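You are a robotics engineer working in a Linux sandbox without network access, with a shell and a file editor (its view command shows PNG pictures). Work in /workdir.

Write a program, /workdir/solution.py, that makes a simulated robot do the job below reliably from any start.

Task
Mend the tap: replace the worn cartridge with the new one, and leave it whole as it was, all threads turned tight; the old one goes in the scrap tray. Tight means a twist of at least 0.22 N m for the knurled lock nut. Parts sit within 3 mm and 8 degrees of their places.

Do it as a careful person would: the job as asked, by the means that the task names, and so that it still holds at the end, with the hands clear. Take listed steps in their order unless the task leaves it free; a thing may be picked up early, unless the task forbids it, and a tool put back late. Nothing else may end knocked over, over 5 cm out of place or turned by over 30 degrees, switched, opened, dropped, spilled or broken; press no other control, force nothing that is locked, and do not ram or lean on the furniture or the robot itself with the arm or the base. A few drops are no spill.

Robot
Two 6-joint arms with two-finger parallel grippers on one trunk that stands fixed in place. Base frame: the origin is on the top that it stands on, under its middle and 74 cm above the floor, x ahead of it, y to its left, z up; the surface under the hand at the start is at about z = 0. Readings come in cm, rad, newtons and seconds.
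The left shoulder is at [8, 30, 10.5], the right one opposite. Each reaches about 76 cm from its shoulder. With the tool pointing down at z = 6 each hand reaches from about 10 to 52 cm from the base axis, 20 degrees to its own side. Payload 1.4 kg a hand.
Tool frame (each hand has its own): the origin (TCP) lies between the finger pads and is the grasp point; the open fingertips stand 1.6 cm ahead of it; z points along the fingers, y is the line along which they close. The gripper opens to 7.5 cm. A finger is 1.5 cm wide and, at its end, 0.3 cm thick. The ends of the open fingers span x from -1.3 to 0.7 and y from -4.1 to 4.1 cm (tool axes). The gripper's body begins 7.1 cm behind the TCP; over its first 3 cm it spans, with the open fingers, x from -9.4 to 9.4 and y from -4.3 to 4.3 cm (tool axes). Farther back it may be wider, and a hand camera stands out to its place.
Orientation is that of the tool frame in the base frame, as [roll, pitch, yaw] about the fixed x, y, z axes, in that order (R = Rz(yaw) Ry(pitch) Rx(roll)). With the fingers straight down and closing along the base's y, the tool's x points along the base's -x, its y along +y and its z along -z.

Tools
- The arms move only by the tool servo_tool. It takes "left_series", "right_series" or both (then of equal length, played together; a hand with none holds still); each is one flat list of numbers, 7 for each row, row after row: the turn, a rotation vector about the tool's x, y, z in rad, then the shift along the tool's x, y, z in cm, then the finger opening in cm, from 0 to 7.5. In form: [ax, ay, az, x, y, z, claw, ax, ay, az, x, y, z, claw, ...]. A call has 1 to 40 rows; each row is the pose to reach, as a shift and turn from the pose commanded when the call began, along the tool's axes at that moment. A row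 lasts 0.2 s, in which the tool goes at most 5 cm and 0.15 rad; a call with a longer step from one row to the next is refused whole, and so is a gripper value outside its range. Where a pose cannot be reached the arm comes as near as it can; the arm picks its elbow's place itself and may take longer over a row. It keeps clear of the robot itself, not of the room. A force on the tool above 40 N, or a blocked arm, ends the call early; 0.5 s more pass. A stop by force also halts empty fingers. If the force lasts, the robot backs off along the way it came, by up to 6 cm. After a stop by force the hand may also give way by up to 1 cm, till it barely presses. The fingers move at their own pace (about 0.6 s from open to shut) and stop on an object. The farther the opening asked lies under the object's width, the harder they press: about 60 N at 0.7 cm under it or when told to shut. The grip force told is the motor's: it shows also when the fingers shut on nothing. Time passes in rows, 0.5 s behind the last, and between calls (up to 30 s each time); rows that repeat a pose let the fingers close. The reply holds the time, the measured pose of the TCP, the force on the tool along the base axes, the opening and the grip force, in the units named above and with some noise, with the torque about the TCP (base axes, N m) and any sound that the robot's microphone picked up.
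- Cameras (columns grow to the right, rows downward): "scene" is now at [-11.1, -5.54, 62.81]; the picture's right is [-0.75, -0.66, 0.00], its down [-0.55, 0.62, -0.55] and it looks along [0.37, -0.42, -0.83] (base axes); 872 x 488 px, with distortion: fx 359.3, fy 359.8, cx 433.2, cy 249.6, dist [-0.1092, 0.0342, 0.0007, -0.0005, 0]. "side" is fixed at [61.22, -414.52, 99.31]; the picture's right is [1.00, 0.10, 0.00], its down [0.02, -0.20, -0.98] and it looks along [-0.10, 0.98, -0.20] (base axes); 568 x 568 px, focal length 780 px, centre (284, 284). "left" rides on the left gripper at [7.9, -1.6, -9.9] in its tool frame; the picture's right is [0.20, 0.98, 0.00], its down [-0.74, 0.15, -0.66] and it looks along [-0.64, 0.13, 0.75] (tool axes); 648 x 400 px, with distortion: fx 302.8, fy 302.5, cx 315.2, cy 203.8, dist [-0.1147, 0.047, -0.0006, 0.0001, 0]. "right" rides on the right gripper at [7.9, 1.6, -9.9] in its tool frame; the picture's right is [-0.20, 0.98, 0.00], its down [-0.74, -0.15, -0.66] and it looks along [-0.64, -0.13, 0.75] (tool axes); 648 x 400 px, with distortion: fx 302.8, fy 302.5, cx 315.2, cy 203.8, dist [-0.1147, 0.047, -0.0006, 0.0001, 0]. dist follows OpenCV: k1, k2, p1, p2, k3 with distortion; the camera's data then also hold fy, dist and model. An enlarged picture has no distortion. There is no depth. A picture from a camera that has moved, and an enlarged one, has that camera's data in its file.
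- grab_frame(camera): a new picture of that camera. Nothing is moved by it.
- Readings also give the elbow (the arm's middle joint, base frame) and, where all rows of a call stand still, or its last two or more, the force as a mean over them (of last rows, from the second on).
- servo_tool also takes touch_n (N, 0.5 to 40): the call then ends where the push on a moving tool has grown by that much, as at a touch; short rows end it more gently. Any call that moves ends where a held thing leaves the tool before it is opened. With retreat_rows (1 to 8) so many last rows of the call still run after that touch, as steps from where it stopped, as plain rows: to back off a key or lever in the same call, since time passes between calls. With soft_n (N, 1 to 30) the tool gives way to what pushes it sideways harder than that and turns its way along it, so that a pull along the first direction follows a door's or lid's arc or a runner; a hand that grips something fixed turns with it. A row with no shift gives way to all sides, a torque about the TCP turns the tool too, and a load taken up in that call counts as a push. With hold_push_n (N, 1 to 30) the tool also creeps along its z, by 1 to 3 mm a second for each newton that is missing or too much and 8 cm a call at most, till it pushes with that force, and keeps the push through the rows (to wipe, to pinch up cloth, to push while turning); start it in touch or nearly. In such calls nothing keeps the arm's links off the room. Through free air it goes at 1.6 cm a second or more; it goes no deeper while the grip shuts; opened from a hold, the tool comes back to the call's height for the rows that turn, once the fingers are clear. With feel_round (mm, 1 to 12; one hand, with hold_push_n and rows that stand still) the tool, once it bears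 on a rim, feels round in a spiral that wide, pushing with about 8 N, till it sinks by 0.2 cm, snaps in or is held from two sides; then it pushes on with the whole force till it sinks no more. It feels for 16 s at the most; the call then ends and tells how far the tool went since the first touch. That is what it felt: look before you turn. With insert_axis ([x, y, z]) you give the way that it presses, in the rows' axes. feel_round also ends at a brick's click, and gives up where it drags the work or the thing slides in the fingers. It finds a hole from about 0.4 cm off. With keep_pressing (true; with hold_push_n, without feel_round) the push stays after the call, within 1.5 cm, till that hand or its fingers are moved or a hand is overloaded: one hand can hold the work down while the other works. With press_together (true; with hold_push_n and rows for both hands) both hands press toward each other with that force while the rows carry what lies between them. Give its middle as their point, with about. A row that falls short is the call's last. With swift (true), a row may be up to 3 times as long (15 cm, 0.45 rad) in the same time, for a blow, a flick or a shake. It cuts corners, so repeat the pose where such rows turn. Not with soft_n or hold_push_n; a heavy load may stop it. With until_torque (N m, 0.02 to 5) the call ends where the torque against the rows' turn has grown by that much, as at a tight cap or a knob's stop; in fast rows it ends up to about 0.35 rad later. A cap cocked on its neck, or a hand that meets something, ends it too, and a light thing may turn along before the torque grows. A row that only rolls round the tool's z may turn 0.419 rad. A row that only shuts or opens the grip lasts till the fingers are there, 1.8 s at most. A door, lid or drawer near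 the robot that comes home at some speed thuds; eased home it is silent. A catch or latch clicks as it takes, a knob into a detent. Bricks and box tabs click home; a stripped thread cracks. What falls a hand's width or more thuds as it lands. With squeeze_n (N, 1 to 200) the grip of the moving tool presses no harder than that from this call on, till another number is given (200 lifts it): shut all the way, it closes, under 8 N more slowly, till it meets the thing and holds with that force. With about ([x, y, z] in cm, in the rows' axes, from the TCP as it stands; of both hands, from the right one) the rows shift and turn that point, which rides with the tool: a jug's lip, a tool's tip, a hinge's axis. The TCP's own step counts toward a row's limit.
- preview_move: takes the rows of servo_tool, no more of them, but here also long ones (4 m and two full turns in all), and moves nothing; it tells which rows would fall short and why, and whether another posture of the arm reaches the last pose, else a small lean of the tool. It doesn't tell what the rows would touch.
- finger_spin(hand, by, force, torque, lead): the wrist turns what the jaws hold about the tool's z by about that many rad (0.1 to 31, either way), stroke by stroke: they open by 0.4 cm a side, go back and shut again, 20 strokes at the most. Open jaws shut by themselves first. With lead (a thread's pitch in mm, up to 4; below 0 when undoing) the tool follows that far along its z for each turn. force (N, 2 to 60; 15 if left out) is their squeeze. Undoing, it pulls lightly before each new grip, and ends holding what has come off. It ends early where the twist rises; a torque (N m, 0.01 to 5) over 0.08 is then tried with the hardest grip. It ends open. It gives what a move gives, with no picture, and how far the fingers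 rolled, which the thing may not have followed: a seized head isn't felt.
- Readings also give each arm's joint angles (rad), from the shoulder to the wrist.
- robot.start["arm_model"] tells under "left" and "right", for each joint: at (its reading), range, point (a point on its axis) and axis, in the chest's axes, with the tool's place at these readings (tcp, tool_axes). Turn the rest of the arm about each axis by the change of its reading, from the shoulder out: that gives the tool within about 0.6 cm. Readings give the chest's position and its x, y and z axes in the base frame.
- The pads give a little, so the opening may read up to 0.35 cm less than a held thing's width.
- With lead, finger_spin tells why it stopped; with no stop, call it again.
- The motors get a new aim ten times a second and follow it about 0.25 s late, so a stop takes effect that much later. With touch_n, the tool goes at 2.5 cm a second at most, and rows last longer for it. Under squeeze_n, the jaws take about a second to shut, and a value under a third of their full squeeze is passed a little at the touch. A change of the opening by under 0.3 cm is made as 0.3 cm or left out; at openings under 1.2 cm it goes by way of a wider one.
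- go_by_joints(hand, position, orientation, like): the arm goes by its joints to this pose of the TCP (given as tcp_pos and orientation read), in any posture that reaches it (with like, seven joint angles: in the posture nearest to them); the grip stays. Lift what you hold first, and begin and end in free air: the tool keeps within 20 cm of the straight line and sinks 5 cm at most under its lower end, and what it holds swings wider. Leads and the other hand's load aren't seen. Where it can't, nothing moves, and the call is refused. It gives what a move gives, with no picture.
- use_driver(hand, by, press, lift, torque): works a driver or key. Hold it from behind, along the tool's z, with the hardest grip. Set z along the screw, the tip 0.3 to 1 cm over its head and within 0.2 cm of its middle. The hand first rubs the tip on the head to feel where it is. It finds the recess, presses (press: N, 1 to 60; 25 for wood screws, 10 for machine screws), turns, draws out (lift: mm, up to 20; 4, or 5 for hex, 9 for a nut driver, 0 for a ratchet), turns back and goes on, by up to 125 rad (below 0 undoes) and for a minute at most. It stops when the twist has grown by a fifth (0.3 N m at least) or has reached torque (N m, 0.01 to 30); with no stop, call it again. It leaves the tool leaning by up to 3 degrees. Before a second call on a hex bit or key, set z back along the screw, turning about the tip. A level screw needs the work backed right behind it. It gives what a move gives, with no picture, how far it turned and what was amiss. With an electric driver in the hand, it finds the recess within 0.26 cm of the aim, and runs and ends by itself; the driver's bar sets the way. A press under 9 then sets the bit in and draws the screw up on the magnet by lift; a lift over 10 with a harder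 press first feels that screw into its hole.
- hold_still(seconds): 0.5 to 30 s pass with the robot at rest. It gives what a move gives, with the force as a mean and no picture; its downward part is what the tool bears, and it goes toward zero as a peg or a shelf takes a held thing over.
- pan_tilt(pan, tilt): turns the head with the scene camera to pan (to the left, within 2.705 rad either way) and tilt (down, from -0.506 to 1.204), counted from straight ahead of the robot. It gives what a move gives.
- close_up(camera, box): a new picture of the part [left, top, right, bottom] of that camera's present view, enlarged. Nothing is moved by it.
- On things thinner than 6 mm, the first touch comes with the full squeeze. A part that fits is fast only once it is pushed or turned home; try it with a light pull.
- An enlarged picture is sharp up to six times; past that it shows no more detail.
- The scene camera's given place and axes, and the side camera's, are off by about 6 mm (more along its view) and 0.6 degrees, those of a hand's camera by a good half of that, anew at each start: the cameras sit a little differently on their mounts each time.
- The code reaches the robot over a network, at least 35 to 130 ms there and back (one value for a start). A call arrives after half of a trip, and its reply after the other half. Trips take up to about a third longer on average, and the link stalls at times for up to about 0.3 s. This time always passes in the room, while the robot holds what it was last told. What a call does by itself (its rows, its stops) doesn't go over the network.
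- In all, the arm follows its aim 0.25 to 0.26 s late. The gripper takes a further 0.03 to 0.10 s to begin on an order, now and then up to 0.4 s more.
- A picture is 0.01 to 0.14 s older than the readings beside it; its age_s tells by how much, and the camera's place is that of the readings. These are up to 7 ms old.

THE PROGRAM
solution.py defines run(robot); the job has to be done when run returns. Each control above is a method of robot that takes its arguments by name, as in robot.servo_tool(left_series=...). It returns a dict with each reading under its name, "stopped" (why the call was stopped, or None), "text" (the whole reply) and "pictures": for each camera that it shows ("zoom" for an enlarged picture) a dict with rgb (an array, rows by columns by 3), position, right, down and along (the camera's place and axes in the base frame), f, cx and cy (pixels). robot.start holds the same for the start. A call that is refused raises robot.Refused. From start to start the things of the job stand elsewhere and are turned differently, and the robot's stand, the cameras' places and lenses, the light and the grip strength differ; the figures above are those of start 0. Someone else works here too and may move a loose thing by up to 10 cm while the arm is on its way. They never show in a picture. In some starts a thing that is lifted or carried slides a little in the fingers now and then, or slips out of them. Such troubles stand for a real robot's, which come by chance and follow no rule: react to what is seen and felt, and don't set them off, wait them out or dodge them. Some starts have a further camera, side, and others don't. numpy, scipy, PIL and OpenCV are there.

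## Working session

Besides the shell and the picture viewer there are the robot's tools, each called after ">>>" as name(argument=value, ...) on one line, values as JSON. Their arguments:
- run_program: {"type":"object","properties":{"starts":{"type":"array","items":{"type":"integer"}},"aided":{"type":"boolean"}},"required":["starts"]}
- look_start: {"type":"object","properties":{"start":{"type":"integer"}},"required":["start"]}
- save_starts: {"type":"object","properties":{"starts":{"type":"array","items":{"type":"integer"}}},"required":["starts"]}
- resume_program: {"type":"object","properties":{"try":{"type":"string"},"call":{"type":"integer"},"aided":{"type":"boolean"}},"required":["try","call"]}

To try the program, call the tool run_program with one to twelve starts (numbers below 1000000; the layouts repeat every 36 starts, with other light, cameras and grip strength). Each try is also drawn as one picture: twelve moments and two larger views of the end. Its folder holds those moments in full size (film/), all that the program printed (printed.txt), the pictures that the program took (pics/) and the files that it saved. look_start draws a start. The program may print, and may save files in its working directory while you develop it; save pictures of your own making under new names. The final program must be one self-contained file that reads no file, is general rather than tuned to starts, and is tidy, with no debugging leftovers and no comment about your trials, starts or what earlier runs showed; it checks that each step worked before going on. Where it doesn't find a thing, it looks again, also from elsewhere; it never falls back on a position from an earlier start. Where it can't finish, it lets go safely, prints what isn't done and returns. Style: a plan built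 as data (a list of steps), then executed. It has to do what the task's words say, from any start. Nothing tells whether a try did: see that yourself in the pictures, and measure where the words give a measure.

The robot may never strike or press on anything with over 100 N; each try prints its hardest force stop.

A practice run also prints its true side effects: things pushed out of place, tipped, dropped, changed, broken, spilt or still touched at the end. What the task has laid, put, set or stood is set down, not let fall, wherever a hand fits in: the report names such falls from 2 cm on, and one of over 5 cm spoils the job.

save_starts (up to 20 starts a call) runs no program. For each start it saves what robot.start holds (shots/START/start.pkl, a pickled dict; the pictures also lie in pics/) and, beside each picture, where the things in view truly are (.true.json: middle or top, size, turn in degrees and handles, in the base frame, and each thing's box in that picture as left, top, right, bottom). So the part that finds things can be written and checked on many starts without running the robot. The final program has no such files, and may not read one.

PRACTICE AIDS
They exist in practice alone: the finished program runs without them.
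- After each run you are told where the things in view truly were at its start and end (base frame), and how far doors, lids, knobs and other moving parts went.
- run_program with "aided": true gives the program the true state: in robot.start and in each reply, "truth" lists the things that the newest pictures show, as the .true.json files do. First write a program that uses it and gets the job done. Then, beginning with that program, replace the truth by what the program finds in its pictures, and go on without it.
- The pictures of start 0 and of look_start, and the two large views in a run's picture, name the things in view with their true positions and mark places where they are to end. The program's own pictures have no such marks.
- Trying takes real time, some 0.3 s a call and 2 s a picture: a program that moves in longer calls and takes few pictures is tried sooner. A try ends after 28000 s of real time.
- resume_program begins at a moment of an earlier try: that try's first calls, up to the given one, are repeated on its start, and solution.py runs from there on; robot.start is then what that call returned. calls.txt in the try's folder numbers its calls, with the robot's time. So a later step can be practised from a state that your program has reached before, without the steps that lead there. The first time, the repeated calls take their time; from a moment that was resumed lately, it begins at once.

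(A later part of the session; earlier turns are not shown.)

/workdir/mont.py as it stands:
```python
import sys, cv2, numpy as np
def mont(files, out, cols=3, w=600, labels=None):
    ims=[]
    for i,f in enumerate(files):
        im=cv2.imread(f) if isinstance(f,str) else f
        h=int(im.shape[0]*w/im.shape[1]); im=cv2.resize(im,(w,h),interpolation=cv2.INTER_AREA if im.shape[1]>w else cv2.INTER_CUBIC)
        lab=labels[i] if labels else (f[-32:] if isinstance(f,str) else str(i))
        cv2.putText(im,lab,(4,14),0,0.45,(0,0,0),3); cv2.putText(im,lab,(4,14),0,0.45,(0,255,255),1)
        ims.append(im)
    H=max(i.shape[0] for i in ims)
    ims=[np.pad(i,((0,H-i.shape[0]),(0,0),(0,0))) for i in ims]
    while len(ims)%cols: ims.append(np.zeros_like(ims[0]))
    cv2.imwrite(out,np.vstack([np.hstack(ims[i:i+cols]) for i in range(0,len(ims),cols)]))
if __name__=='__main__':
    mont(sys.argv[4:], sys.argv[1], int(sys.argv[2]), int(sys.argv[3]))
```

```bash
cd /workdir && sed -n 198,280p runs/020_start2/log.txt | cut -c1-240; echo; sed -n 55,85p runs/020_start15/log.txt | cut -c1-260
```

```text
196 t302 n2 [-0.1   0.07 13.48] yaw0.05 tilt [1.2 0. ] F [1.5 1.2 1.6] Tz 0.09 w 2.27 50.3   
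197 t303 n1 [-0.19  0.01 13.07] yaw0.05 tilt [ 1.  -0.1] F [4.2 2.8 1.8] Tz 0.05 w 2.27 50.3 {'touch_n': 11}  
198 t304 n1 [-0.12 -0.02 12.77] yaw0.05 tilt [ 1. -0.] F [2.3 1.7 2. ] Tz 0.05 w 2.27 49.8 {'touch_n': 11}  
199 t310 n29 [-0.04 -0.08  8.94] yaw0.04 tilt [1.2 0.1] F [-3.8 -2.7 -0.8] Tz -0.02 w 2.27 50.4 {'touch_n': 9} row 29 : TOUCH; the commanded pose now lies on the row's line, as far along as the tool got 
200 t312 n2 [-0.07 -0.06  8.95] yaw0.04 tilt [1.2 0.1] F [-1.  -0.8  1. ] Tz -0.01 w 4.38 0.0   
201 t314 n8 [ 0.06  0.12 13.53] yaw0.05 tilt [1.4 0.3] F [ 1.   0.1 -1.5] Tz 0.0 w 4.38 0.0   
202 t315 n2 [ 0.13  0.1  13.67] yaw0.08 tilt [ 0.8 -0.1] F [-3.8 -3.6 -2.3] Tz -0.08 w 7.46 0.0   
   see#203 True [ 0.04 -0.15 -0.02] [ 0.01 -0.03  0.04]
   fit#204 new cartridge sup 0.79 tap [ 0.01 -0.05  3.63] yaw 0.1 tilt 0.5 | tool [ 0.31 -0.08 10.08] [-0.5 -0.1] moved 0.05 cpu 0.4
   TRUTH new cartridge [23.5, -10.1, 7.4] -90.0 0 [3.6, 11.2]
== 12 screw the lock nut tight 0 call 204 real 562
205 t318 n10 [10.87  3.85  7.8 ] yaw-0.69 tilt [ 0.4 -0.7] F [-0.3 -0.5  1.7] Tz 0.08 w 6.86 0.1   
   fit#207 lock nut sup 0.82 tap [11.12  3.96  0.16] yaw -97.1 tilt 0.3 | tool [-0.02  0.28  7.64] [-0.5 -0.2] moved 0.15 cpu 0.1
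208 t320 n1 [10.97  3.83  7.76] yaw-0.69 tilt [ 0.5 -0.6] F [-2.2 -1.5  0.7] Tz 0.08 w 6.86 0.1   
209 t321 n4 [11.18  4.    6.87] yaw-0.71 tilt [ 0.  -0.1] F [ 1.  -1.   1.9] Tz 0.08 w 6.86 0.0 {'touch_n': 11}  
210 t324 n11 [11.27  3.99  3.06] yaw-0.71 tilt [ 0.2 -0. ] F [-0.7  0.   1.9] Tz 0.03 w 6.86 0.0 {'touch_n': 11}  
   fit#212 lock nut sup 0.82 tap [11.15  3.91 -0.07] yaw -86.6 tilt 0.4 | tool [ 0.05 -0.14  3.13] [0.2 0.1] moved 0.23 cpu 0.1
213 t325 n4 [11.19  3.92  2.25] yaw-0.71 tilt [ 0.2 -0. ] F [0.  0.2 0.9] Tz 0.03 w 6.86 0.0 {'touch_n': 8}  
214 t326 n2 [11.12  3.9   1.79] yaw-0.71 tilt [ 0.  -0.1] F [ 0.7 -1.1  2.8] Tz 0.05 w 6.86 0.0 {'touch_n': 8}  
215 t328 n2 [11.11  3.92  1.73] yaw-0.71 tilt [0.2 0.1] F [3.2 2.5 3.1] Tz 0.03 w 4.79 50.1 {'squeeze_n': 45}  
216 t329 n4 [11.07  3.89  2.79] yaw-0.71 tilt [0.2 0.2] F [ 0.   0.8 -3.6] Tz 0.01 w 4.79 49.6   
   fit#218 lock nut sup 0.80 tap [11.07  3.9   1.02] yaw -90.6 tilt 1.1 | tool [ 0.02 -0.    1.76] [1.1 0.1] moved 0.06 cpu 0.0
219 t333 n12 [ 0.33  0.21 14.61] yaw0.06 tilt [-0.6  0.1] F [ 0.2  0.8 -0.6] Tz 0.01 w 0.0 37.1  row 12 : the held thing left the tool; the commanded pose is now the measured one 
!! TROUBLE the lock nut slipped out of the fingers
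== 12 screw the lock nut tight 1 call 219 real 590
220 t334 n2 [-0.13  0.1  13.74] yaw0.07 tilt [-0.5  0. ] F [3.7 2.5 2.6] Tz -0.07 w 7.49 0.1   
   see#221 True [0.01 0.25 0.02] [-0.    0.03 -0.02]
   fit#222 lock nut sup 0.36 tap [-0.03  0.04  5.75] yaw -1.8 tilt 0.8 | tool [-0.19 -0.1   7.97] [ 1.5 -0.2] moved 0.18 cpu 0.0
   fit#222 lock nut sup 0.29 tap [0.18 0.03 7.16] yaw -0.5 tilt 1.8 | tool [-0.39 -0.13  6.56] [-0.4 -1.3] moved 0.38 cpu 0.0
   fit#222 lock nut sup 0.45 tap [ 0.05 -0.    7.64] yaw -5.9 tilt 1.6 | tool [-0.25 -0.15  6.07] [2.1 0.8] moved 0.09 cpu 0.0
223 t336 n6 [-0.21  0.1   7.63] yaw0.13 tilt [-0.5  0.4] F [0.6 1.4 2.4] Tz -0.05 w 6.89 0.0   
   fit#225 lock nut sup 0.30 tap [ 0.38 -0.44  0.2 ] yaw 1.8 tilt 0.4 | tool [-0.56 -0.67  7.42] [0.4 0.9] moved 0.61 cpu 0.1
   fit#226 lock nut sup 0.33 tap [8.34 3.52 0.43] yaw -1.1 tilt 0.8 | tool [-8.98  2.21  7.15] [1.1 0.3] moved 0.82 cpu 0.1
   fit#227 lock nut sup 0.29 tap [ 9.11  4.   -0.44] yaw 0.7 tilt 0.3 | tool [-9.81  2.59  8.02] [0.7 0.6] moved 0.76 cpu 0.1
   fit#228 lock nut sup 0.18 tap [-2.26 -3.4  -0.15] yaw 0.9 tilt 0.3 | tool [ 2.43 -3.27  7.77] [0.2 0.7] moved 0.38 cpu 0.1
229 t339 n8 [-6.83 -0.84 13.98] yaw0.14 tilt [-0.2  0.4] F [3.6 1.3 1.5] Tz 0.09 w 7.49 0.1   
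   fit#231 lock nut sup 0.31 tap [-0.36  0.07  0.5 ] yaw -1.1 tilt 0.1 | tool [-6.56 -0.11 13.47] [-0.   0.4] moved 0.62 cpu 0.1
   fit#232 lock nut sup 0.36 tap [3.87 0.33 0.94] yaw -0.0 tilt 0.4 | tool [-10.79  -0.44  13.02] [-0.2  0.2] moved 1.19 cpu 0.1
   fit#233 lock nut sup 0.22 tap [ 8.75  3.84 -0.07] yaw -2.5 tilt 0.3 | tool [-16.11   2.34  14.04] [0.4 0.5] moved 1.12 cpu 0.1
   fit#234 lock nut sup 0.19 tap [ 8.32  4.64 -0.13] yaw -2.2 tilt 0.3 | tool [-15.8    3.19  14.11] [-0.1  0.7] moved 0.92 cpu 0.1
235 t342 n6 [-5.16  8.5  14.04] yaw0.14 tilt [-0.2  0.6] F [-1.  -4.5 -2.2] Tz 0.05 w 7.49 0.0   
   fit#237 lock nut sup 0.31 tap [-0.12 -0.1   0.35] yaw -3.5 tilt 0.1 | tool [-3.78 -9.38 13.58] [0.2 0.7] moved 0.38 cpu 0.1
   fit#238 lock nut sup 0.39 tap [ 6.4   3.87 -0.01] yaw 3.3 tilt 1.2 | tool [-10.8   -6.38  13.97] [-0.9 -0. ] moved 0.13 cpu 0.1
   fit#239 lock nut sup 0.42 tap [7.98 3.47 0.84] yaw -2.5 tilt 0.9 | tool [-12.31  -6.99  13.1 ] [0.9 0.8] moved 1.09 cpu 0.1
   fit#240 lock nut sup 0.37 tap [ 6.51  3.89 -0.1 ] yaw -4.2 tilt 0.8 | tool [-10.91  -6.38  14.06] [-0.2 -0.1] moved 0.55 cpu 0.1
241 t346 n10 [-2.6  -9.31 14.06] yaw0.12 tilt [0.  0.2] F [2.1 3.7 1. ] Tz -0.04 w 7.49 0.0   
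   fit#243 lock nut sup 0.35 tap [ 0.79  0.58 -0.19] yaw -1.2 tilt 0.1 | tool [-4.58  9.36 14.28] [-0.1  0.3] moved 1.00 cpu 0.1
   fit#244 lock nut sup 0.20 tap [-2.04  8.18 -0.16] yaw -1.1 tilt 0.3 | tool [-2.71 17.25 14.27] [0.2 0.2] moved 0.47 cpu 0.1
   fit#245 lock nut sup 0.20 tap [-2.35  3.16 -0.08] yaw 3.5 tilt 0.2 | tool [-1.78 12.31 14.18] [-0.   0.3] moved 0.24 cpu 0.1
   fit#246 lock nut sup 0.26 tap [-2.2   3.59  0.36] yaw -0.8 tilt 0.1 | tool [-1.98 12.72 13.74] [-0.2  0.2] moved 1.01 cpu 0.1
247 t350 n8 [ 6.02  0.84 13.87] yaw0.14 tilt [0.2 0.5] F [-3.7 -3.3 -1.9] Tz 0.03 w 7.49 0.0   
   fit#249 lock nut sup 0.56 tap [ 6.86  3.27 -0.06] yaw 6.4 tilt 1.1 | tool [-1.11  2.16 13.96] [0.8 0.4] moved 0.13 cpu 0.1
250 t352 n6 [6.75 3.27 7.63] yaw0.16 tilt [-0.3  0.1] F [-0.1 -0.8  1.8] Tz 0.03 w 6.89 0.1   
   fit#252 lock nut sup 0.43 tap [ 6.94  3.42 -0.41] yaw -2.1 tilt 0.8 | tool [-0.26  0.1   8.04] [1.1 0.3] moved 0.38 cpu 0.1
   fit#253 lock nut sup 0.48 tap [ 7.19  3.47 -0.68] yaw -0.9 tilt 0.7 | tool [-0.52  0.1   8.31] [0.9 0.4] moved 0.76 cpu 0.1
   fit#254 lock nut sup 0.28 tap [ 7.92  3.61 -0.29] yaw -7.0 tilt 0.1 | tool [-1.25  0.13  7.92] [0.2 0.2] moved 0.76 cpu 0.1
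   fit#255 lock nut sup 0.13 tap [ 3.17 -8.46 -0.02] yaw 2.4 tilt 0.2 | tool [  5.39 -11.01   7.66] [ 0.1 -0.1] moved 0.12 cpu 0.1
256 t355 n7 [ 0.01  2.23 14.12] yaw0.17 tilt [-0.3  0.2] F [4.7 2.5 2.2] Tz 0.06 w 7.49 0.0   
   fit#258 lock nut sup 0.46 tap [ 6.61  3.36 -0.1 ] yaw 0.1 tilt 1.2 | tool [-6.76 -0.05 14.19] [-0.9  0.2] moved 0.27 cpu 0.1
   fit#259 lock nut sup 0.45 tap [6.48 3.34 0.12] yaw 2.1 tilt 1.4 | tool [-6.63 -0.05 13.97] [-1.1  0.6] moved 0.28 cpu 0.1
   fit#260 lock nut sup 0.32 tap [8.13 3.47 0.58] yaw -1.5 tilt 1.2 | tool [-8.28 -0.2  13.5 ] [1.5 0.4] moved 0.63 cpu 0.1
   fit#261 lock nut sup 0.24 tap [6.19 3.92 0.55] yaw 0.1 tilt 0.2 | tool [-6.44  0.57 13.54] [0.2 0.5] moved 1.52 cpu 0.1
262 t358 n6 [ 1.43 11.47 14.02] yaw0.17 tilt [0.1 0.7] F [-4.3 -5.6 -2.5] Tz 0.08 w 7.49 0.1   
   fit#264 lock nut sup 0.48 tap [ 6.98  3.73 -0.5 ] yaw -4.1 tilt 0.2 | tool [-4.09 -8.76 14.42] [-0.2  0.5] moved 0.64 cpu 0.1
   fit#265 lock nut sup 0.47 tap [ 6.88  3.82 -0.33] yaw -0.2 tilt 0.7 | tool [-4.01 -8.64 14.26] [-0.5  0.1] moved 0.34 cpu 0.1
   fit#266 lock nut sup 0.30 tap [8.26 3.   0.46] yaw -1.5 tilt 0.4 | tool [-5.23 -9.68 13.46] [-0.2  0.3] moved 0.56 cpu 0.1
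   fit#267 lock nut sup 0.28 tap [ 1.3   7.85 -0.01] yaw -3.0 tilt 0.3 | tool [ 0.8  -3.71 13.99] [-0.4  0.8] moved 0.52 cpu 0.1
268 t363 n10 [ 4.25 -6.23 13.9 ] yaw0.16 tilt [-0.2  0. ] F [-1.7 -1.  -2.3] Tz -0.07 w 7.49 0.0   
   fit#270 lock nut sup 0.46 tap [ 6.85  2.78 -0.2 ] yaw -1.7 tilt 1.2 | tool [-4.01  8.49 14.1 ] [ 1.4 -0.3] moved 0.50 cpu 0.1
   fit#271 lock nut sup 0.45 tap [ 6.78  2.7  -0.06] yaw -2.0 tilt 0.8 | tool [-3.92  8.41 13.96] [ 0.8 -0.4] moved 0.27 cpu 0.1
   fit#272 lock nut sup 0.34 tap [7.71 3.47 0.76] yaw -1.1 tilt 0.4 | tool [-4.96  9.03 13.14] [ 0.4 -0.2] moved 1.13 cpu 0.1
   fit#273 lock nut sup 0.16 tap [ 3.2   8.19 -0.23] yaw -1.0 tilt 0.0 | tool [-1.24 14.39 14.14] [0.2 0.1] moved 0.27 cpu 0.1
274 t366 n8 [12.93  4.2  14.03] yaw0.17 tilt [2.9 2.4] F [-5.8 -5.8 -4.3] Tz 0.08 w 7.49 0.1   
   fit#276 lock nut sup 0.24 tap [ 7.62  3.44 -0.19] yaw -2.2 tilt 0.0 | tool [ 6.16 -0.32 13.89] [-3.3  1.8] moved 0.81 cpu 0.1
277 t369 n11 [-6.87  1.   13.98] yaw0.17 tilt [-0.2  0.2] F [2.1 3.1 2.8] Tz 0.07 w 7.49 0.1   
   fit#279 lock nut sup 0.40 tap [6.39 3.43 0.08] yaw 0.2 tilt 1.0 | tool [-13.51   0.08  13.87] [0.7 1. ] moved 0.52 cpu 0.1
   fit#280 lock nut sup 0.42 tap [6.28 3.44 0.2 ] yaw -1.1 tilt 0.9 | tool [-13.41   0.11  13.76] [0.6 1. ] moved 0.45 cpu 0.1
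   fit#281 lock nut sup 0.28 tap [8.86 3.8  0.04] yaw -2.6 tilt 0.9 | tool [-16.02   0.02  13.9 ] [1.  0.2] moved 0.23 cpu 0.1
   fit#282 lock nut sup 0.17 tap [-2.18  5.46  0.06] yaw -0.9 tilt 0.1 | tool [-5.42  3.54 13.92] [0.2 0.2] moved 0.57 cpu 0.1
!! TROUBLE the lock nut isn't to be found
== 12 screw the lock nut tight 2 call 282 real 694
283 t373 n10 [6.85 3.06 7.75] yaw0.15 tilt [-0.1 -0. ] F [-0.3  0.2  2. ] Tz -0.04 w 6.89 0.1   
   fit#285 lock nut sup 0.49 tap [ 7.15  3.31 -0.56] yaw -7.1 tilt 0.7 | tool [-0.35  0.2   8.32] [0.8 0.3] moved 0.58 cpu 0.1

== 5 lift off the red ring 0 call 50 real 140
51 t77 n14 [ 0.13  0.23 13.7 ] yaw0.10 tilt [0.2 0.6] F [ 1.9  1.6 -0.3] Tz 0.03 w 5.4 0.1   
   see#52 True [-0.06  0.02  0.34] [-0.05  0.06 -0.05]
53 t79 n4 [-0.2  -0.12 12.66] yaw0.10 tilt [-0.4 -0.1] F [2.9 3.5 1. ] Tz 0.07 w 5.4 0.1 {'touch_n': 11}  
54 t81 n8 [-0.07 -0.08 10.41] yaw0.09 tilt [-0.3  0.1] F [-1.  -0.8  1.7] Tz 0.05 w 5.4 0.1 {'touch_n': 11}  
55 t82 n3 [ 0.   -0.    9.64] yaw0.09 tilt [-0.3  0.1] F [-0.7  0.1  2.3] Tz 0.05 w 5.4 0.0 {'touch_n': 11}  
56 t83 n2 [0.06 0.04 9.21] yaw0.09 tilt [-0.1  0.1] F [-0.1 -0.7  2.1] Tz 0.05 w 5.4 0.0 {'touch_n': 11}  
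57 t85 n2 [0.07 0.01 9.09] yaw0.09 tilt [-0.2  0.2] F [-4.4 -1.6 -0.1] Tz 0.05 w 3.27 42.0 {'squeeze_n': 45}  
58 t87 n8 [0.07 0.01 9.83] yaw0.09 tilt [-0.3  0. ] F [-2.1  0.3 -3.7] Tz 0.03 w 3.27 41.9   
59 t90 n10 [ 0.22  0.15 13.66] yaw0.09 tilt [-0.2  0.3] F [ 0.4  0.2 -3.2] Tz 0.03 w 3.27 41.8 {'touch_n': 20}  
   TRUTH red heat limit ring [23.7, -9.8, 12.5] -90.0 0 [12.0, 12.9]
== 6 put the red ring aside 0 call 59 real 161
60 t93 n13 [ 9.25 -7.6  10.93] yaw1.23 tilt [-0.3 -0.1] F [-1.9 -0.8 -2. ] Tz 0.03 w 0.0 41.6  row 10 : the held thing left the tool; the commanded pose is now the measured one {'heard': 'thud'}
!! TROUBLE the red ring slipped out of the fingers
== 6 put the red ring aside 1 call 60 real 167
61 t95 n4 [ 9.06 -7.67  7.68] yaw1.24 tilt [-0.3 -0.1] F [0.3 0.4 1.3] Tz -0.02 w 5.36 0.0   
   fit#63 red ring sup 0.06 tap [ 9.43 -7.21 -0.1 ] yaw 65.2 tilt 0.2 | tool [-0.59 -0.23  7.78] [0.3 0.1] moved 0.44 cpu 0.1
   fit#64 red ring sup 0.84 tap [ 7.32 -4.69 -0.17] yaw 3.0 tilt 0.1 | tool [-2.29  2.58  7.85] [0.2 0.1] moved 0.18 cpu 0.1
65 t98 n9 [ 7.2  -4.74  7.48] yaw0.68 tilt [-0.1 -0. ] F [-0.7 -0.4  2.3] Tz 0.05 w 5.36 0.0   
   fit#67 red ring sup 0.91 tap [ 7.25 -4.56 -0.18] yaw 68.0 tilt 0.1 | tool [-0.17  0.09  7.66] [0.2 0.1] moved 0.14 cpu 0.1
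68 t100 n4 [ 7.21 -4.66  7.39] yaw0.40 tilt [-0.3  0. ] F [-3.  -1.2  0.1] Tz 0.05 w 5.36 0.1   
69 t101 n4 [ 7.2  -4.53  6.62] yaw0.39 tilt [-0.1  0. ] F [ 0.1 -0.4  2. ] Tz 0.06 w 5.36 0.1 {'touch_n': 11}  
70 t104 n11 [ 7.2  -4.49  2.53] yaw0.39 tilt [-0.2 -0. ] F [-1.6 -0.1  1.5] Tz 0.01 w 5.36 0.0 {'touch_n': 11}  
   fit#72 red ring sup 0.89 tap [ 7.24 -4.57 -0.19] yaw 65.7 tilt 0.5 | tool [-0.01 -0.1   2.72] [0.6 0.2] moved 0.02 cpu 0.1
73 t105 n2 [ 7.2  -4.6   2.01] yaw0.38 tilt [-0.2 -0. ] F [-0.9 -0.5  1.5] Tz -0.02 w 5.36 0.1 {'touch_n': 8}  
74 t106 n2 [ 7.24 -4.54  1.62] yaw0.39 tilt [-0.1  0. ] F [-0.8 -0.3  2.2] Tz 0.01 w 5.36 0.0 {'touch_n': 8}  
75 t107 n2 [ 7.26 -4.52  1.57] yaw0.38 tilt [-0.2 -0. ] F [-4.6 -2.8  0.5] Tz 0.06 w 3.27 42.8 {'squeeze_n': 45}  
76 t109 n4 [ 7.45 -4.46  2.68] yaw0.38 tilt [-0.2 -0. ] F [ 0.4  0.5 -2.7] Tz 0.02 w 3.27 43.1   
   fit#78 red ring sup 0.93 tap [ 7.48 -4.45  0.86] yaw 65.8 tilt 0.8 | tool [-0.04 -0.01  1.82] [1.  0.3] moved 0.08 cpu 0.0
79 t113 n14 [ 11.03 -10.33  10.12] yaw1.52 tilt [-0.6 -0.3] F [4.9 2.7 1. ] Tz -0.02 w 3.27 42.9   
   fit#81 red ring sup 0.96 tap [ 11.03 -10.28   8.26] yaw 128.1 tilt 0.5 | tool [-0.07 -0.02  1.86] [0.8 0.3] moved 0.06 cpu 0.0
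```

```bash
cd /workdir && cat off2.py; ls runs/020_start2 | head -30; ls runs/020_start2/pics | sed -n 60,90p
```

```text
import sys, pickle, glob, json, os
import numpy as np, cv2
np.set_printoptions(precision=3,suppress=True,linewidth=200)
for _f in sorted(glob.glob('/workdir/src/*.py')): exec(compile(open(_f).read(),_f,'exec'))
from mont import mont
def L(p): return pickle.load(open(p,'rb'))
def loadpic(path):
    j=json.load(open(path.replace('.png','.json'))); p={k:(np.array(v) if isinstance(v,list) else v) for k,v in j.items()}
    p['rgb']=cv2.imread(path)[:,:,::-1].copy(); return p
def draw(shot,pts=(),k=1,col=(0,255,0),im=None):
    if im is None: im=cv2.resize(np.clip(shot.image[:,:,::-1],0,255).astype(np.uint8),None,fx=k,fy=k,interpolation=cv2.INTER_CUBIC)
    for u in pts:
        if np.all(np.abs(u)<5000): cv2.circle(im,(int(((u[0]+.5)*k-.5)*16),int(((u[1]+.5)*k-.5)*16)),14,col,-1,cv2.LINE_AA,4)
    return im
COL=[(200,0,0),(0,140,0),(0,0,220),(0,160,220),(180,0,180),(160,160,0),(0,0,0),(120,120,255)]
def plot(series,title='',ylim=None,w=480,h=300,line=False):
    im=np.full((h,w,3),255,np.uint8); X=np.concatenate([s[0] for s in series]);Y=np.concatenate([s[1] for s in series])
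    x0,x1=X.min(),X.max()+1e-9; y0,y1=ylim or (Y.min(),Y.max()+1e-9)
    f=lambda x,y:(int(40+(x-x0)/(x1-x0)*(w-50)),int(h-20-(y-y0)/(y1-y0)*(h-40)))
    for y in np.linspace(y0,y1,5): cv2.line(im,f(x0,y),f(x1,y),(210,210,210)); cv2.putText(im,f'{y:.3g}',(0,f(x0,y)[1]+4),0,.4,(0,0,0))
    for x in np.linspace(x0,x1,5): cv2.line(im,f(x,y0),f(x,y1),(210,210,210)); cv2.putText(im,f'{x:.3g}',(f(x,y0)[0]-14,h-4),0,.4,(0,0,0))
    for i,s in enumerate(series):
        c=COL[(s[2] if len(s)>2 else i)%8]; P=[f(x,np.clip(y,y0,y1)) for x,y in zip(s[0],s[1])]
        for p in P: cv2.circle(im,p,2,c,-1)
        if line: cv2.polylines(im,[np.array(P)],False,c)
    cv2.putText(im,title,(w//2,14),0,.5,(0,0,0)); return im
def loadfit(f):
    n,attrs,pose,name,guess,axes,spreads,tool,width,tap,ns,reach=L(f)
    s=Shot.__new__(Shot); vars(s).update(attrs); s.pose=Pose(*pose)
    if isinstance(n,int): s.image=cv2.imread(glob.glob(os.path.dirname(f)+f'/pics/{n:03d}_*.png')[0])[:,:,::-1].astype(np.float32)*s.gain
    else: s.image=n.astype(np.float32)
    part=next(p for p in (WORN,NEW,NUT,RING,DOME,LEVER) if p.name==name)
    return s,part,Pose(*guess),axes,spreads,[(Pose(*tool),fingers_solid(width))],Pose(*tap),reach
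calls.txt
film
film.png
fit_003.jpg
fit_003.pkl
fit_024.jpg
fit_024.pkl
fit_028.jpg
fit_028.pkl
fit_033.jpg
fit_033.pkl
fit_039.jpg
fit_039.pkl
fit_042.jpg
fit_042.pkl
fit_049.jpg
fit_049.pkl
fit_061.jpg
fit_061.pkl
fit_068.jpg
fit_068.pkl
fit_080.jpg
fit_080.pkl
fit_087.jpg
fit_087.pkl
fit_129.jpg
fit_129.pkl
fit_130.jpg
fit_130.pkl
fit_133.jpg
081_zoom.png
084_right.json
084_right.png
096_right.json
096_right.png
097_zoom.json
097_zoom.png
104_right.json
104_right.png
105_zoom.json
105_zoom.png
108_right.json
108_right.png
156_right.json
156_right.png
157_zoom.json
157_zoom.png
158_zoom.json
158_zoom.png
160_right.json
160_right.png
161_zoom.json
161_zoom.png
165_right.json
165_right.png
166_zoom.json
166_zoom.png
172_right.json
172_right.png
173_zoom.json
173_zoom.png
```

View /workdir/runs/020_start2/fit_252.jpg

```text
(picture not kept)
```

```bash
cd /workdir && sed -n 268,290p runs/020_start19/log.txt | cut -c1-200; echo; tail -12 runs/020_start13/log.txt | cut -c1-200; grep -n "TRUTH" runs/020_start13/log.txt; grep -n "dome" runs/020_start13/log.txt | cut -c1-200
```

```text
   see#261 True [ 0.12 -0.15  0.09] [0.   0.02 0.04]
   fit#262 red ring sup 0.99 tap [ 0.07 -0.03 10.58] yaw -7.8 tilt 0.5 | tool [-0.    0.    1.89] [ 0.5 -0.1] moved 0.03 cpu 0.0
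263 t429 n2 [-0.    0.07 11.97] yaw0.10 tilt [0.1 0. ] F [ 0.8 -1.   1.9] Tz 0.07 w 3.19 40.1 {'touch_n': 11}  
264 t430 n1 [ 0.09  0.02 11.66] yaw0.09 tilt [ 0.1 -0. ] F [-1.9  0.3  1.5] Tz 0.03 w 3.19 40.5 {'touch_n': 11}  
265 t430 n1 [-0.01 -0.04 11.27] yaw0.10 tilt [-0.  -0.2] F [2.9 1.4 0.6] Tz 0.04 w 3.19 40.2 {'touch_n': 11}  
266 t435 n18 [-0.05  0.03  9.33] yaw0.10 tilt [-0.  -0.1] F [-4.  -2.9 -0.6] Tz 0.0 w 3.19 40.8 {'touch_n': 9} row 18 : TOUCH; the commanded pose now lies on the row's line, as far along as the tool g
267 t436 n2 [-0.02  0.04  9.35] yaw0.10 tilt [-0.  -0.1] F [-3.6 -4.2 -1.6] Tz 0.02 w 5.39 0.1   
268 t438 n8 [ 0.16  0.27 13.4 ] yaw0.10 tilt [0.1 0. ] F [ 0.2 -0.7 -2.5] Tz 0.06 w 5.39 0.1   
269 t439 n2 [ 0.19  0.21 13.48] yaw0.09 tilt [0.2 0.1] F [4.3 3.6 2. ] Tz 0.07 w 7.5 0.0   
   see#270 True [-0.01  0.16 -0.11] [ 0.05 -0.01 -0.03]
   fit#271 red ring sup 0.87 tap [ 0.01 -0.03  7.45] yaw 0.4 tilt 0.3 | tool [ 0.25 -0.22  6.  ] [-0.3  0. ] moved 0.03 cpu 0.0
   TRUTH red heat limit ring [23.5, -10.0, 7.9] -100.0 0 [7.4, 8.3]
== 14 press on the dome 0 call 271 real 793
   MOVED#272 leaflet [49.3, 7.8, 13.3] -> [50.0, 7.3, 13.3] -102.0 0
272 t443 n15 [ 17.13 -18.86   7.51] yaw0.02 tilt [-0.4 -0.2] F [-0.9 -0.7  2.3] Tz -0.08 w 7.5 0.1   
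   fit#274 dome sup 0.83 tap [ 17.22 -18.72   0.08] yaw -5.0 tilt 0.4 | tool [-0.14  0.16  7.43] [0.3 0.2] moved 0.08 cpu 0.1
275 t444 n1 [ 17.16 -18.82   7.5 ] yaw0.02 tilt [-0.3 -0.1] F [-3.  -0.5 -0.9] Tz -0.03 w 7.5 0.1   
276 t445 n4 [ 17.07 -18.77   6.58] yaw0.02 tilt [-0.4 -0.1] F [-0.1 -0.2  1.8] Tz 0.0 w 7.5 0.1 {'touch_n': 11}  
277 t448 n10 [ 17.21 -18.68   3.05] yaw0.02 tilt [-0.3 -0.1] F [-1.   0.3  2.1] Tz 0.0 w 7.5 0.0 {'touch_n': 11}  
   fit#279 dome sup 0.84 tap [ 17.31 -18.63  -0.08] yaw -5.8 tilt 0.4 | tool [-0.11  0.05  3.12] [0.1 0.3] moved 0.20 cpu 0.1
280 t449 n3 [ 17.4  -18.66   2.34] yaw0.02 tilt [-0.3 -0.1] F [-1.9 -0.4  2.8] Tz -0.03 w 7.5 0.0 {'touch_n': 8}  
281 t450 n2 [ 17.26 -18.66   1.93] yaw0.02 tilt [-0.3 -0.1] F [-0.3 -0.7  1. ] Tz -0.01 w 7.5 0.0 {'touch_n': 8}  
282 t452 n2 [ 17.31 -18.59   1.83] yaw0.02 tilt [-0.3 -0.1] F [-6.3 -0.6  0.5] Tz -0.01 w 5.49 41.7 {'squeeze_n': 45}  

327 t530 n1 [ 0.15  0.07 14.11] yaw0.07 tilt [ 1.5 -0.1] F [-0.2 -0.3  0.1] Tz 0.08 w 4.13 41.9 {'touch_n': 11}  
328 t531 n1 [ 0.1   0.05 13.69] yaw0.07 tilt [ 1.4 -0.2] F [2.7 2.1 1.3] Tz 0.04 w 4.13 41.0 {'touch_n': 11}  
329 t535 n17 [ 0.04  0.07 11.52] yaw0.07 tilt [ 1.5 -0. ] F [ 4.6  2.5 10.2] Tz 0.03 w 4.13 40.9 {'touch_n': 9}  
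330 t538 n13 [-0.07 -0.01 11.11] yaw0.07 tilt [1.9 0.3] F [ 5.   3.2 25.8] Tz 0.17 w 4.1 40.6 {'touch_n': 20}  {'heard': 'snap'}
331 t539 n2 [ 0.08 -0.17 10.45] yaw0.07 tilt [ 1.9 -0.4] F [-0.3 -0.6  2.1] Tz 0.04 w 6.22 0.0   
332 t542 n9 [ 0.13 -0.14 15.36] yaw0.07 tilt [ 2.2 -0.1] F [-1.7 -2.4 -2.8] Tz 0.05 w 6.22 0.0   
333 t543 n2 [ 0.16  0.1  15.45] yaw0.07 tilt [ 0.8 -0.2] F [-4.8 -1.7 -2.8] Tz -0.06 w 7.49 0.1   
   see#334 True [ 0.14 -0.06 -0.07] [-0.02 -0.05  0.04]
   fit#335 lever sup 0.72 tap [ 0.08 -0.03  9.24] yaw -0.8 tilt 1.0 | tool [ 0.16 -0.06  6.26] [-0.   0.4] moved 0.10 cpu 0.1
   TRUTH tap lever [19.9, -10.1, 11.3] -89.0 0 [9.3, 13.2]
== 16 take the hand away 0 call 335 real 918
336 t546 n11 [ 17.03 -11.38  12.98] yaw-0.01 tilt [ 0.9 -0. ] F [-8.9 -1.1 -1.9] Tz -0.11 w 7.49 0.1   
19:   TRUTH tap lever [20.2, -9.7, 13.8] -90.0 1 [11.8, 15.8]
33:   TRUTH tap lever [4.9, -12.8, 1.9] -82.0 0 [0.0, 3.8]
44:   TRUTH chrome dome cover [23.5, -9.9, 13.6] -90.0 0 [11.9, 15.3]
54:   TRUTH chrome dome cover [33.5, -19.7, 1.7] -6.0 0 [0.0, 3.3]
65:   TRUTH red heat limit ring [23.6, -9.8, 12.4] -90.0 0 [11.9, 12.8]
75:   TRUTH red heat limit ring [33.4, -6.0, 0.5] 13.0 0 [0.0, 0.9]
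115:   TRUTH knurled lock nut [23.5, -9.9, 12.7] 21.0 0 [11.9, 13.4]
125:   TRUTH knurled lock nut [17.5, 7.3, 0.8] -73.0 0 [0.0, 1.5]
136:   TRUTH new cartridge [14.2, -0.7, 3.8] -174.0 0 [0.0, 7.6]
137:   TRUTH worn cartridge [23.7, -9.8, 11.7] -90.0 1 [7.9, 15.5]
147:   TRUTH new cartridge [14.2, -0.7, 3.8] -174.0 0 [0.0, 7.6]
148:   TRUTH worn cartridge [26.1, -33.2, 4.2] -100.0 0 [0.4, 8.0]
178:   TRUTH new cartridge [23.5, -10.0, 7.4] 90.0 0 [3.6, 11.2]
179:   TRUTH worn cartridge [26.1, -33.2, 4.2] -100.0 0 [0.4, 8.0]
257:   TRUTH knurled lock nut [23.5, -10.0, 6.7] -100.0 0 [5.9, 7.4]
290:   TRUTH red heat limit ring [23.5, -10.0, 7.9] -86.0 0 [7.4, 8.3]
322:   TRUTH chrome dome cover [23.5, -10.0, 7.5] -61.0 0 [5.8, 9.1]
350:   TRUTH tap lever [19.9, -10.1, 11.3] -89.0 0 [9.3, 13.2]
34:== 3 pull off the dome 0 call 31 real 84
44:   TRUTH chrome dome cover [23.5, -9.9, 13.6] -90.0 0 [11.9, 15.3]
45:== 4 put the dome aside 0 call 40 real 107
47:   fit#43 dome sup 0.82 tap [ 9.8  -9.71  8.49] yaw 82.9 tilt 0.8 | tool [0.09 0.   1.76] [ 0.5 -0.1] moved 0.15 cpu 0.1
53:   fit#50 dome sup 0.77 tap [ 9.95 -9.65  0.11] yaw 82.3 tilt 0.3 | tool [0.14 0.14 7.28] [ 0.2 -0.2] moved 0.05 cpu 0.1
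54:   TRUTH chrome dome cover [33.5, -19.7, 1.7] -6.0 0 [0.0, 3.3]
291:== 14 press on the dome 0 call 274 real 781
293:   fit#277 dome sup 0.78 tap [ 9.97 -9.86  0.03] yaw 80.6 tilt 0.4 | tool [ 0.24 -0.39  7.78] [-0.5 -0.3] moved 0.22 cpu 0.1
297:   fit#282 dome sup 0.78 tap [ 9.93 -9.84 -0.01] yaw 83.6 tilt 0.6 | tool [-0.02  0.2   3.02] [-0.4 -0.2] moved 0.06 cpu 0.1
302:   fit#288 dome sup 0.75 tap [10.12 -9.76  0.93] yaw 82.6 tilt 0.5 | tool [-0.17 -0.    2.  ] [-0.4  0. ] moved 0.12 cpu 0.1
306:   fit#292 dome sup 0.77 tap [-0.34 -0.17 12.55] yaw 28.3 tilt 0.4 | tool [-0.14  0.    1.96] [-0.3  0.2] moved 0.05 cpu 0.1
311:   fit#297 dome sup 0.77 tap [ 0.09 -0.05  8.56] yaw 28.5 tilt 0.3 | tool [-0.16  0.01  2.  ] [-0.4 -0.1] moved 0.05 cpu 0.1
321:   fit#307 dome sup 0.74 tap [0.   0.   5.91] yaw -1.6 tilt 0.2 | tool [ 0.07 -0.19  7.62] [0.1 0.3] moved 0.11 cpu 0.1
322:   TRUTH chrome dome cover [23.5, -10.0, 7.5] -61.0 0 [5.8, 9.1]
```

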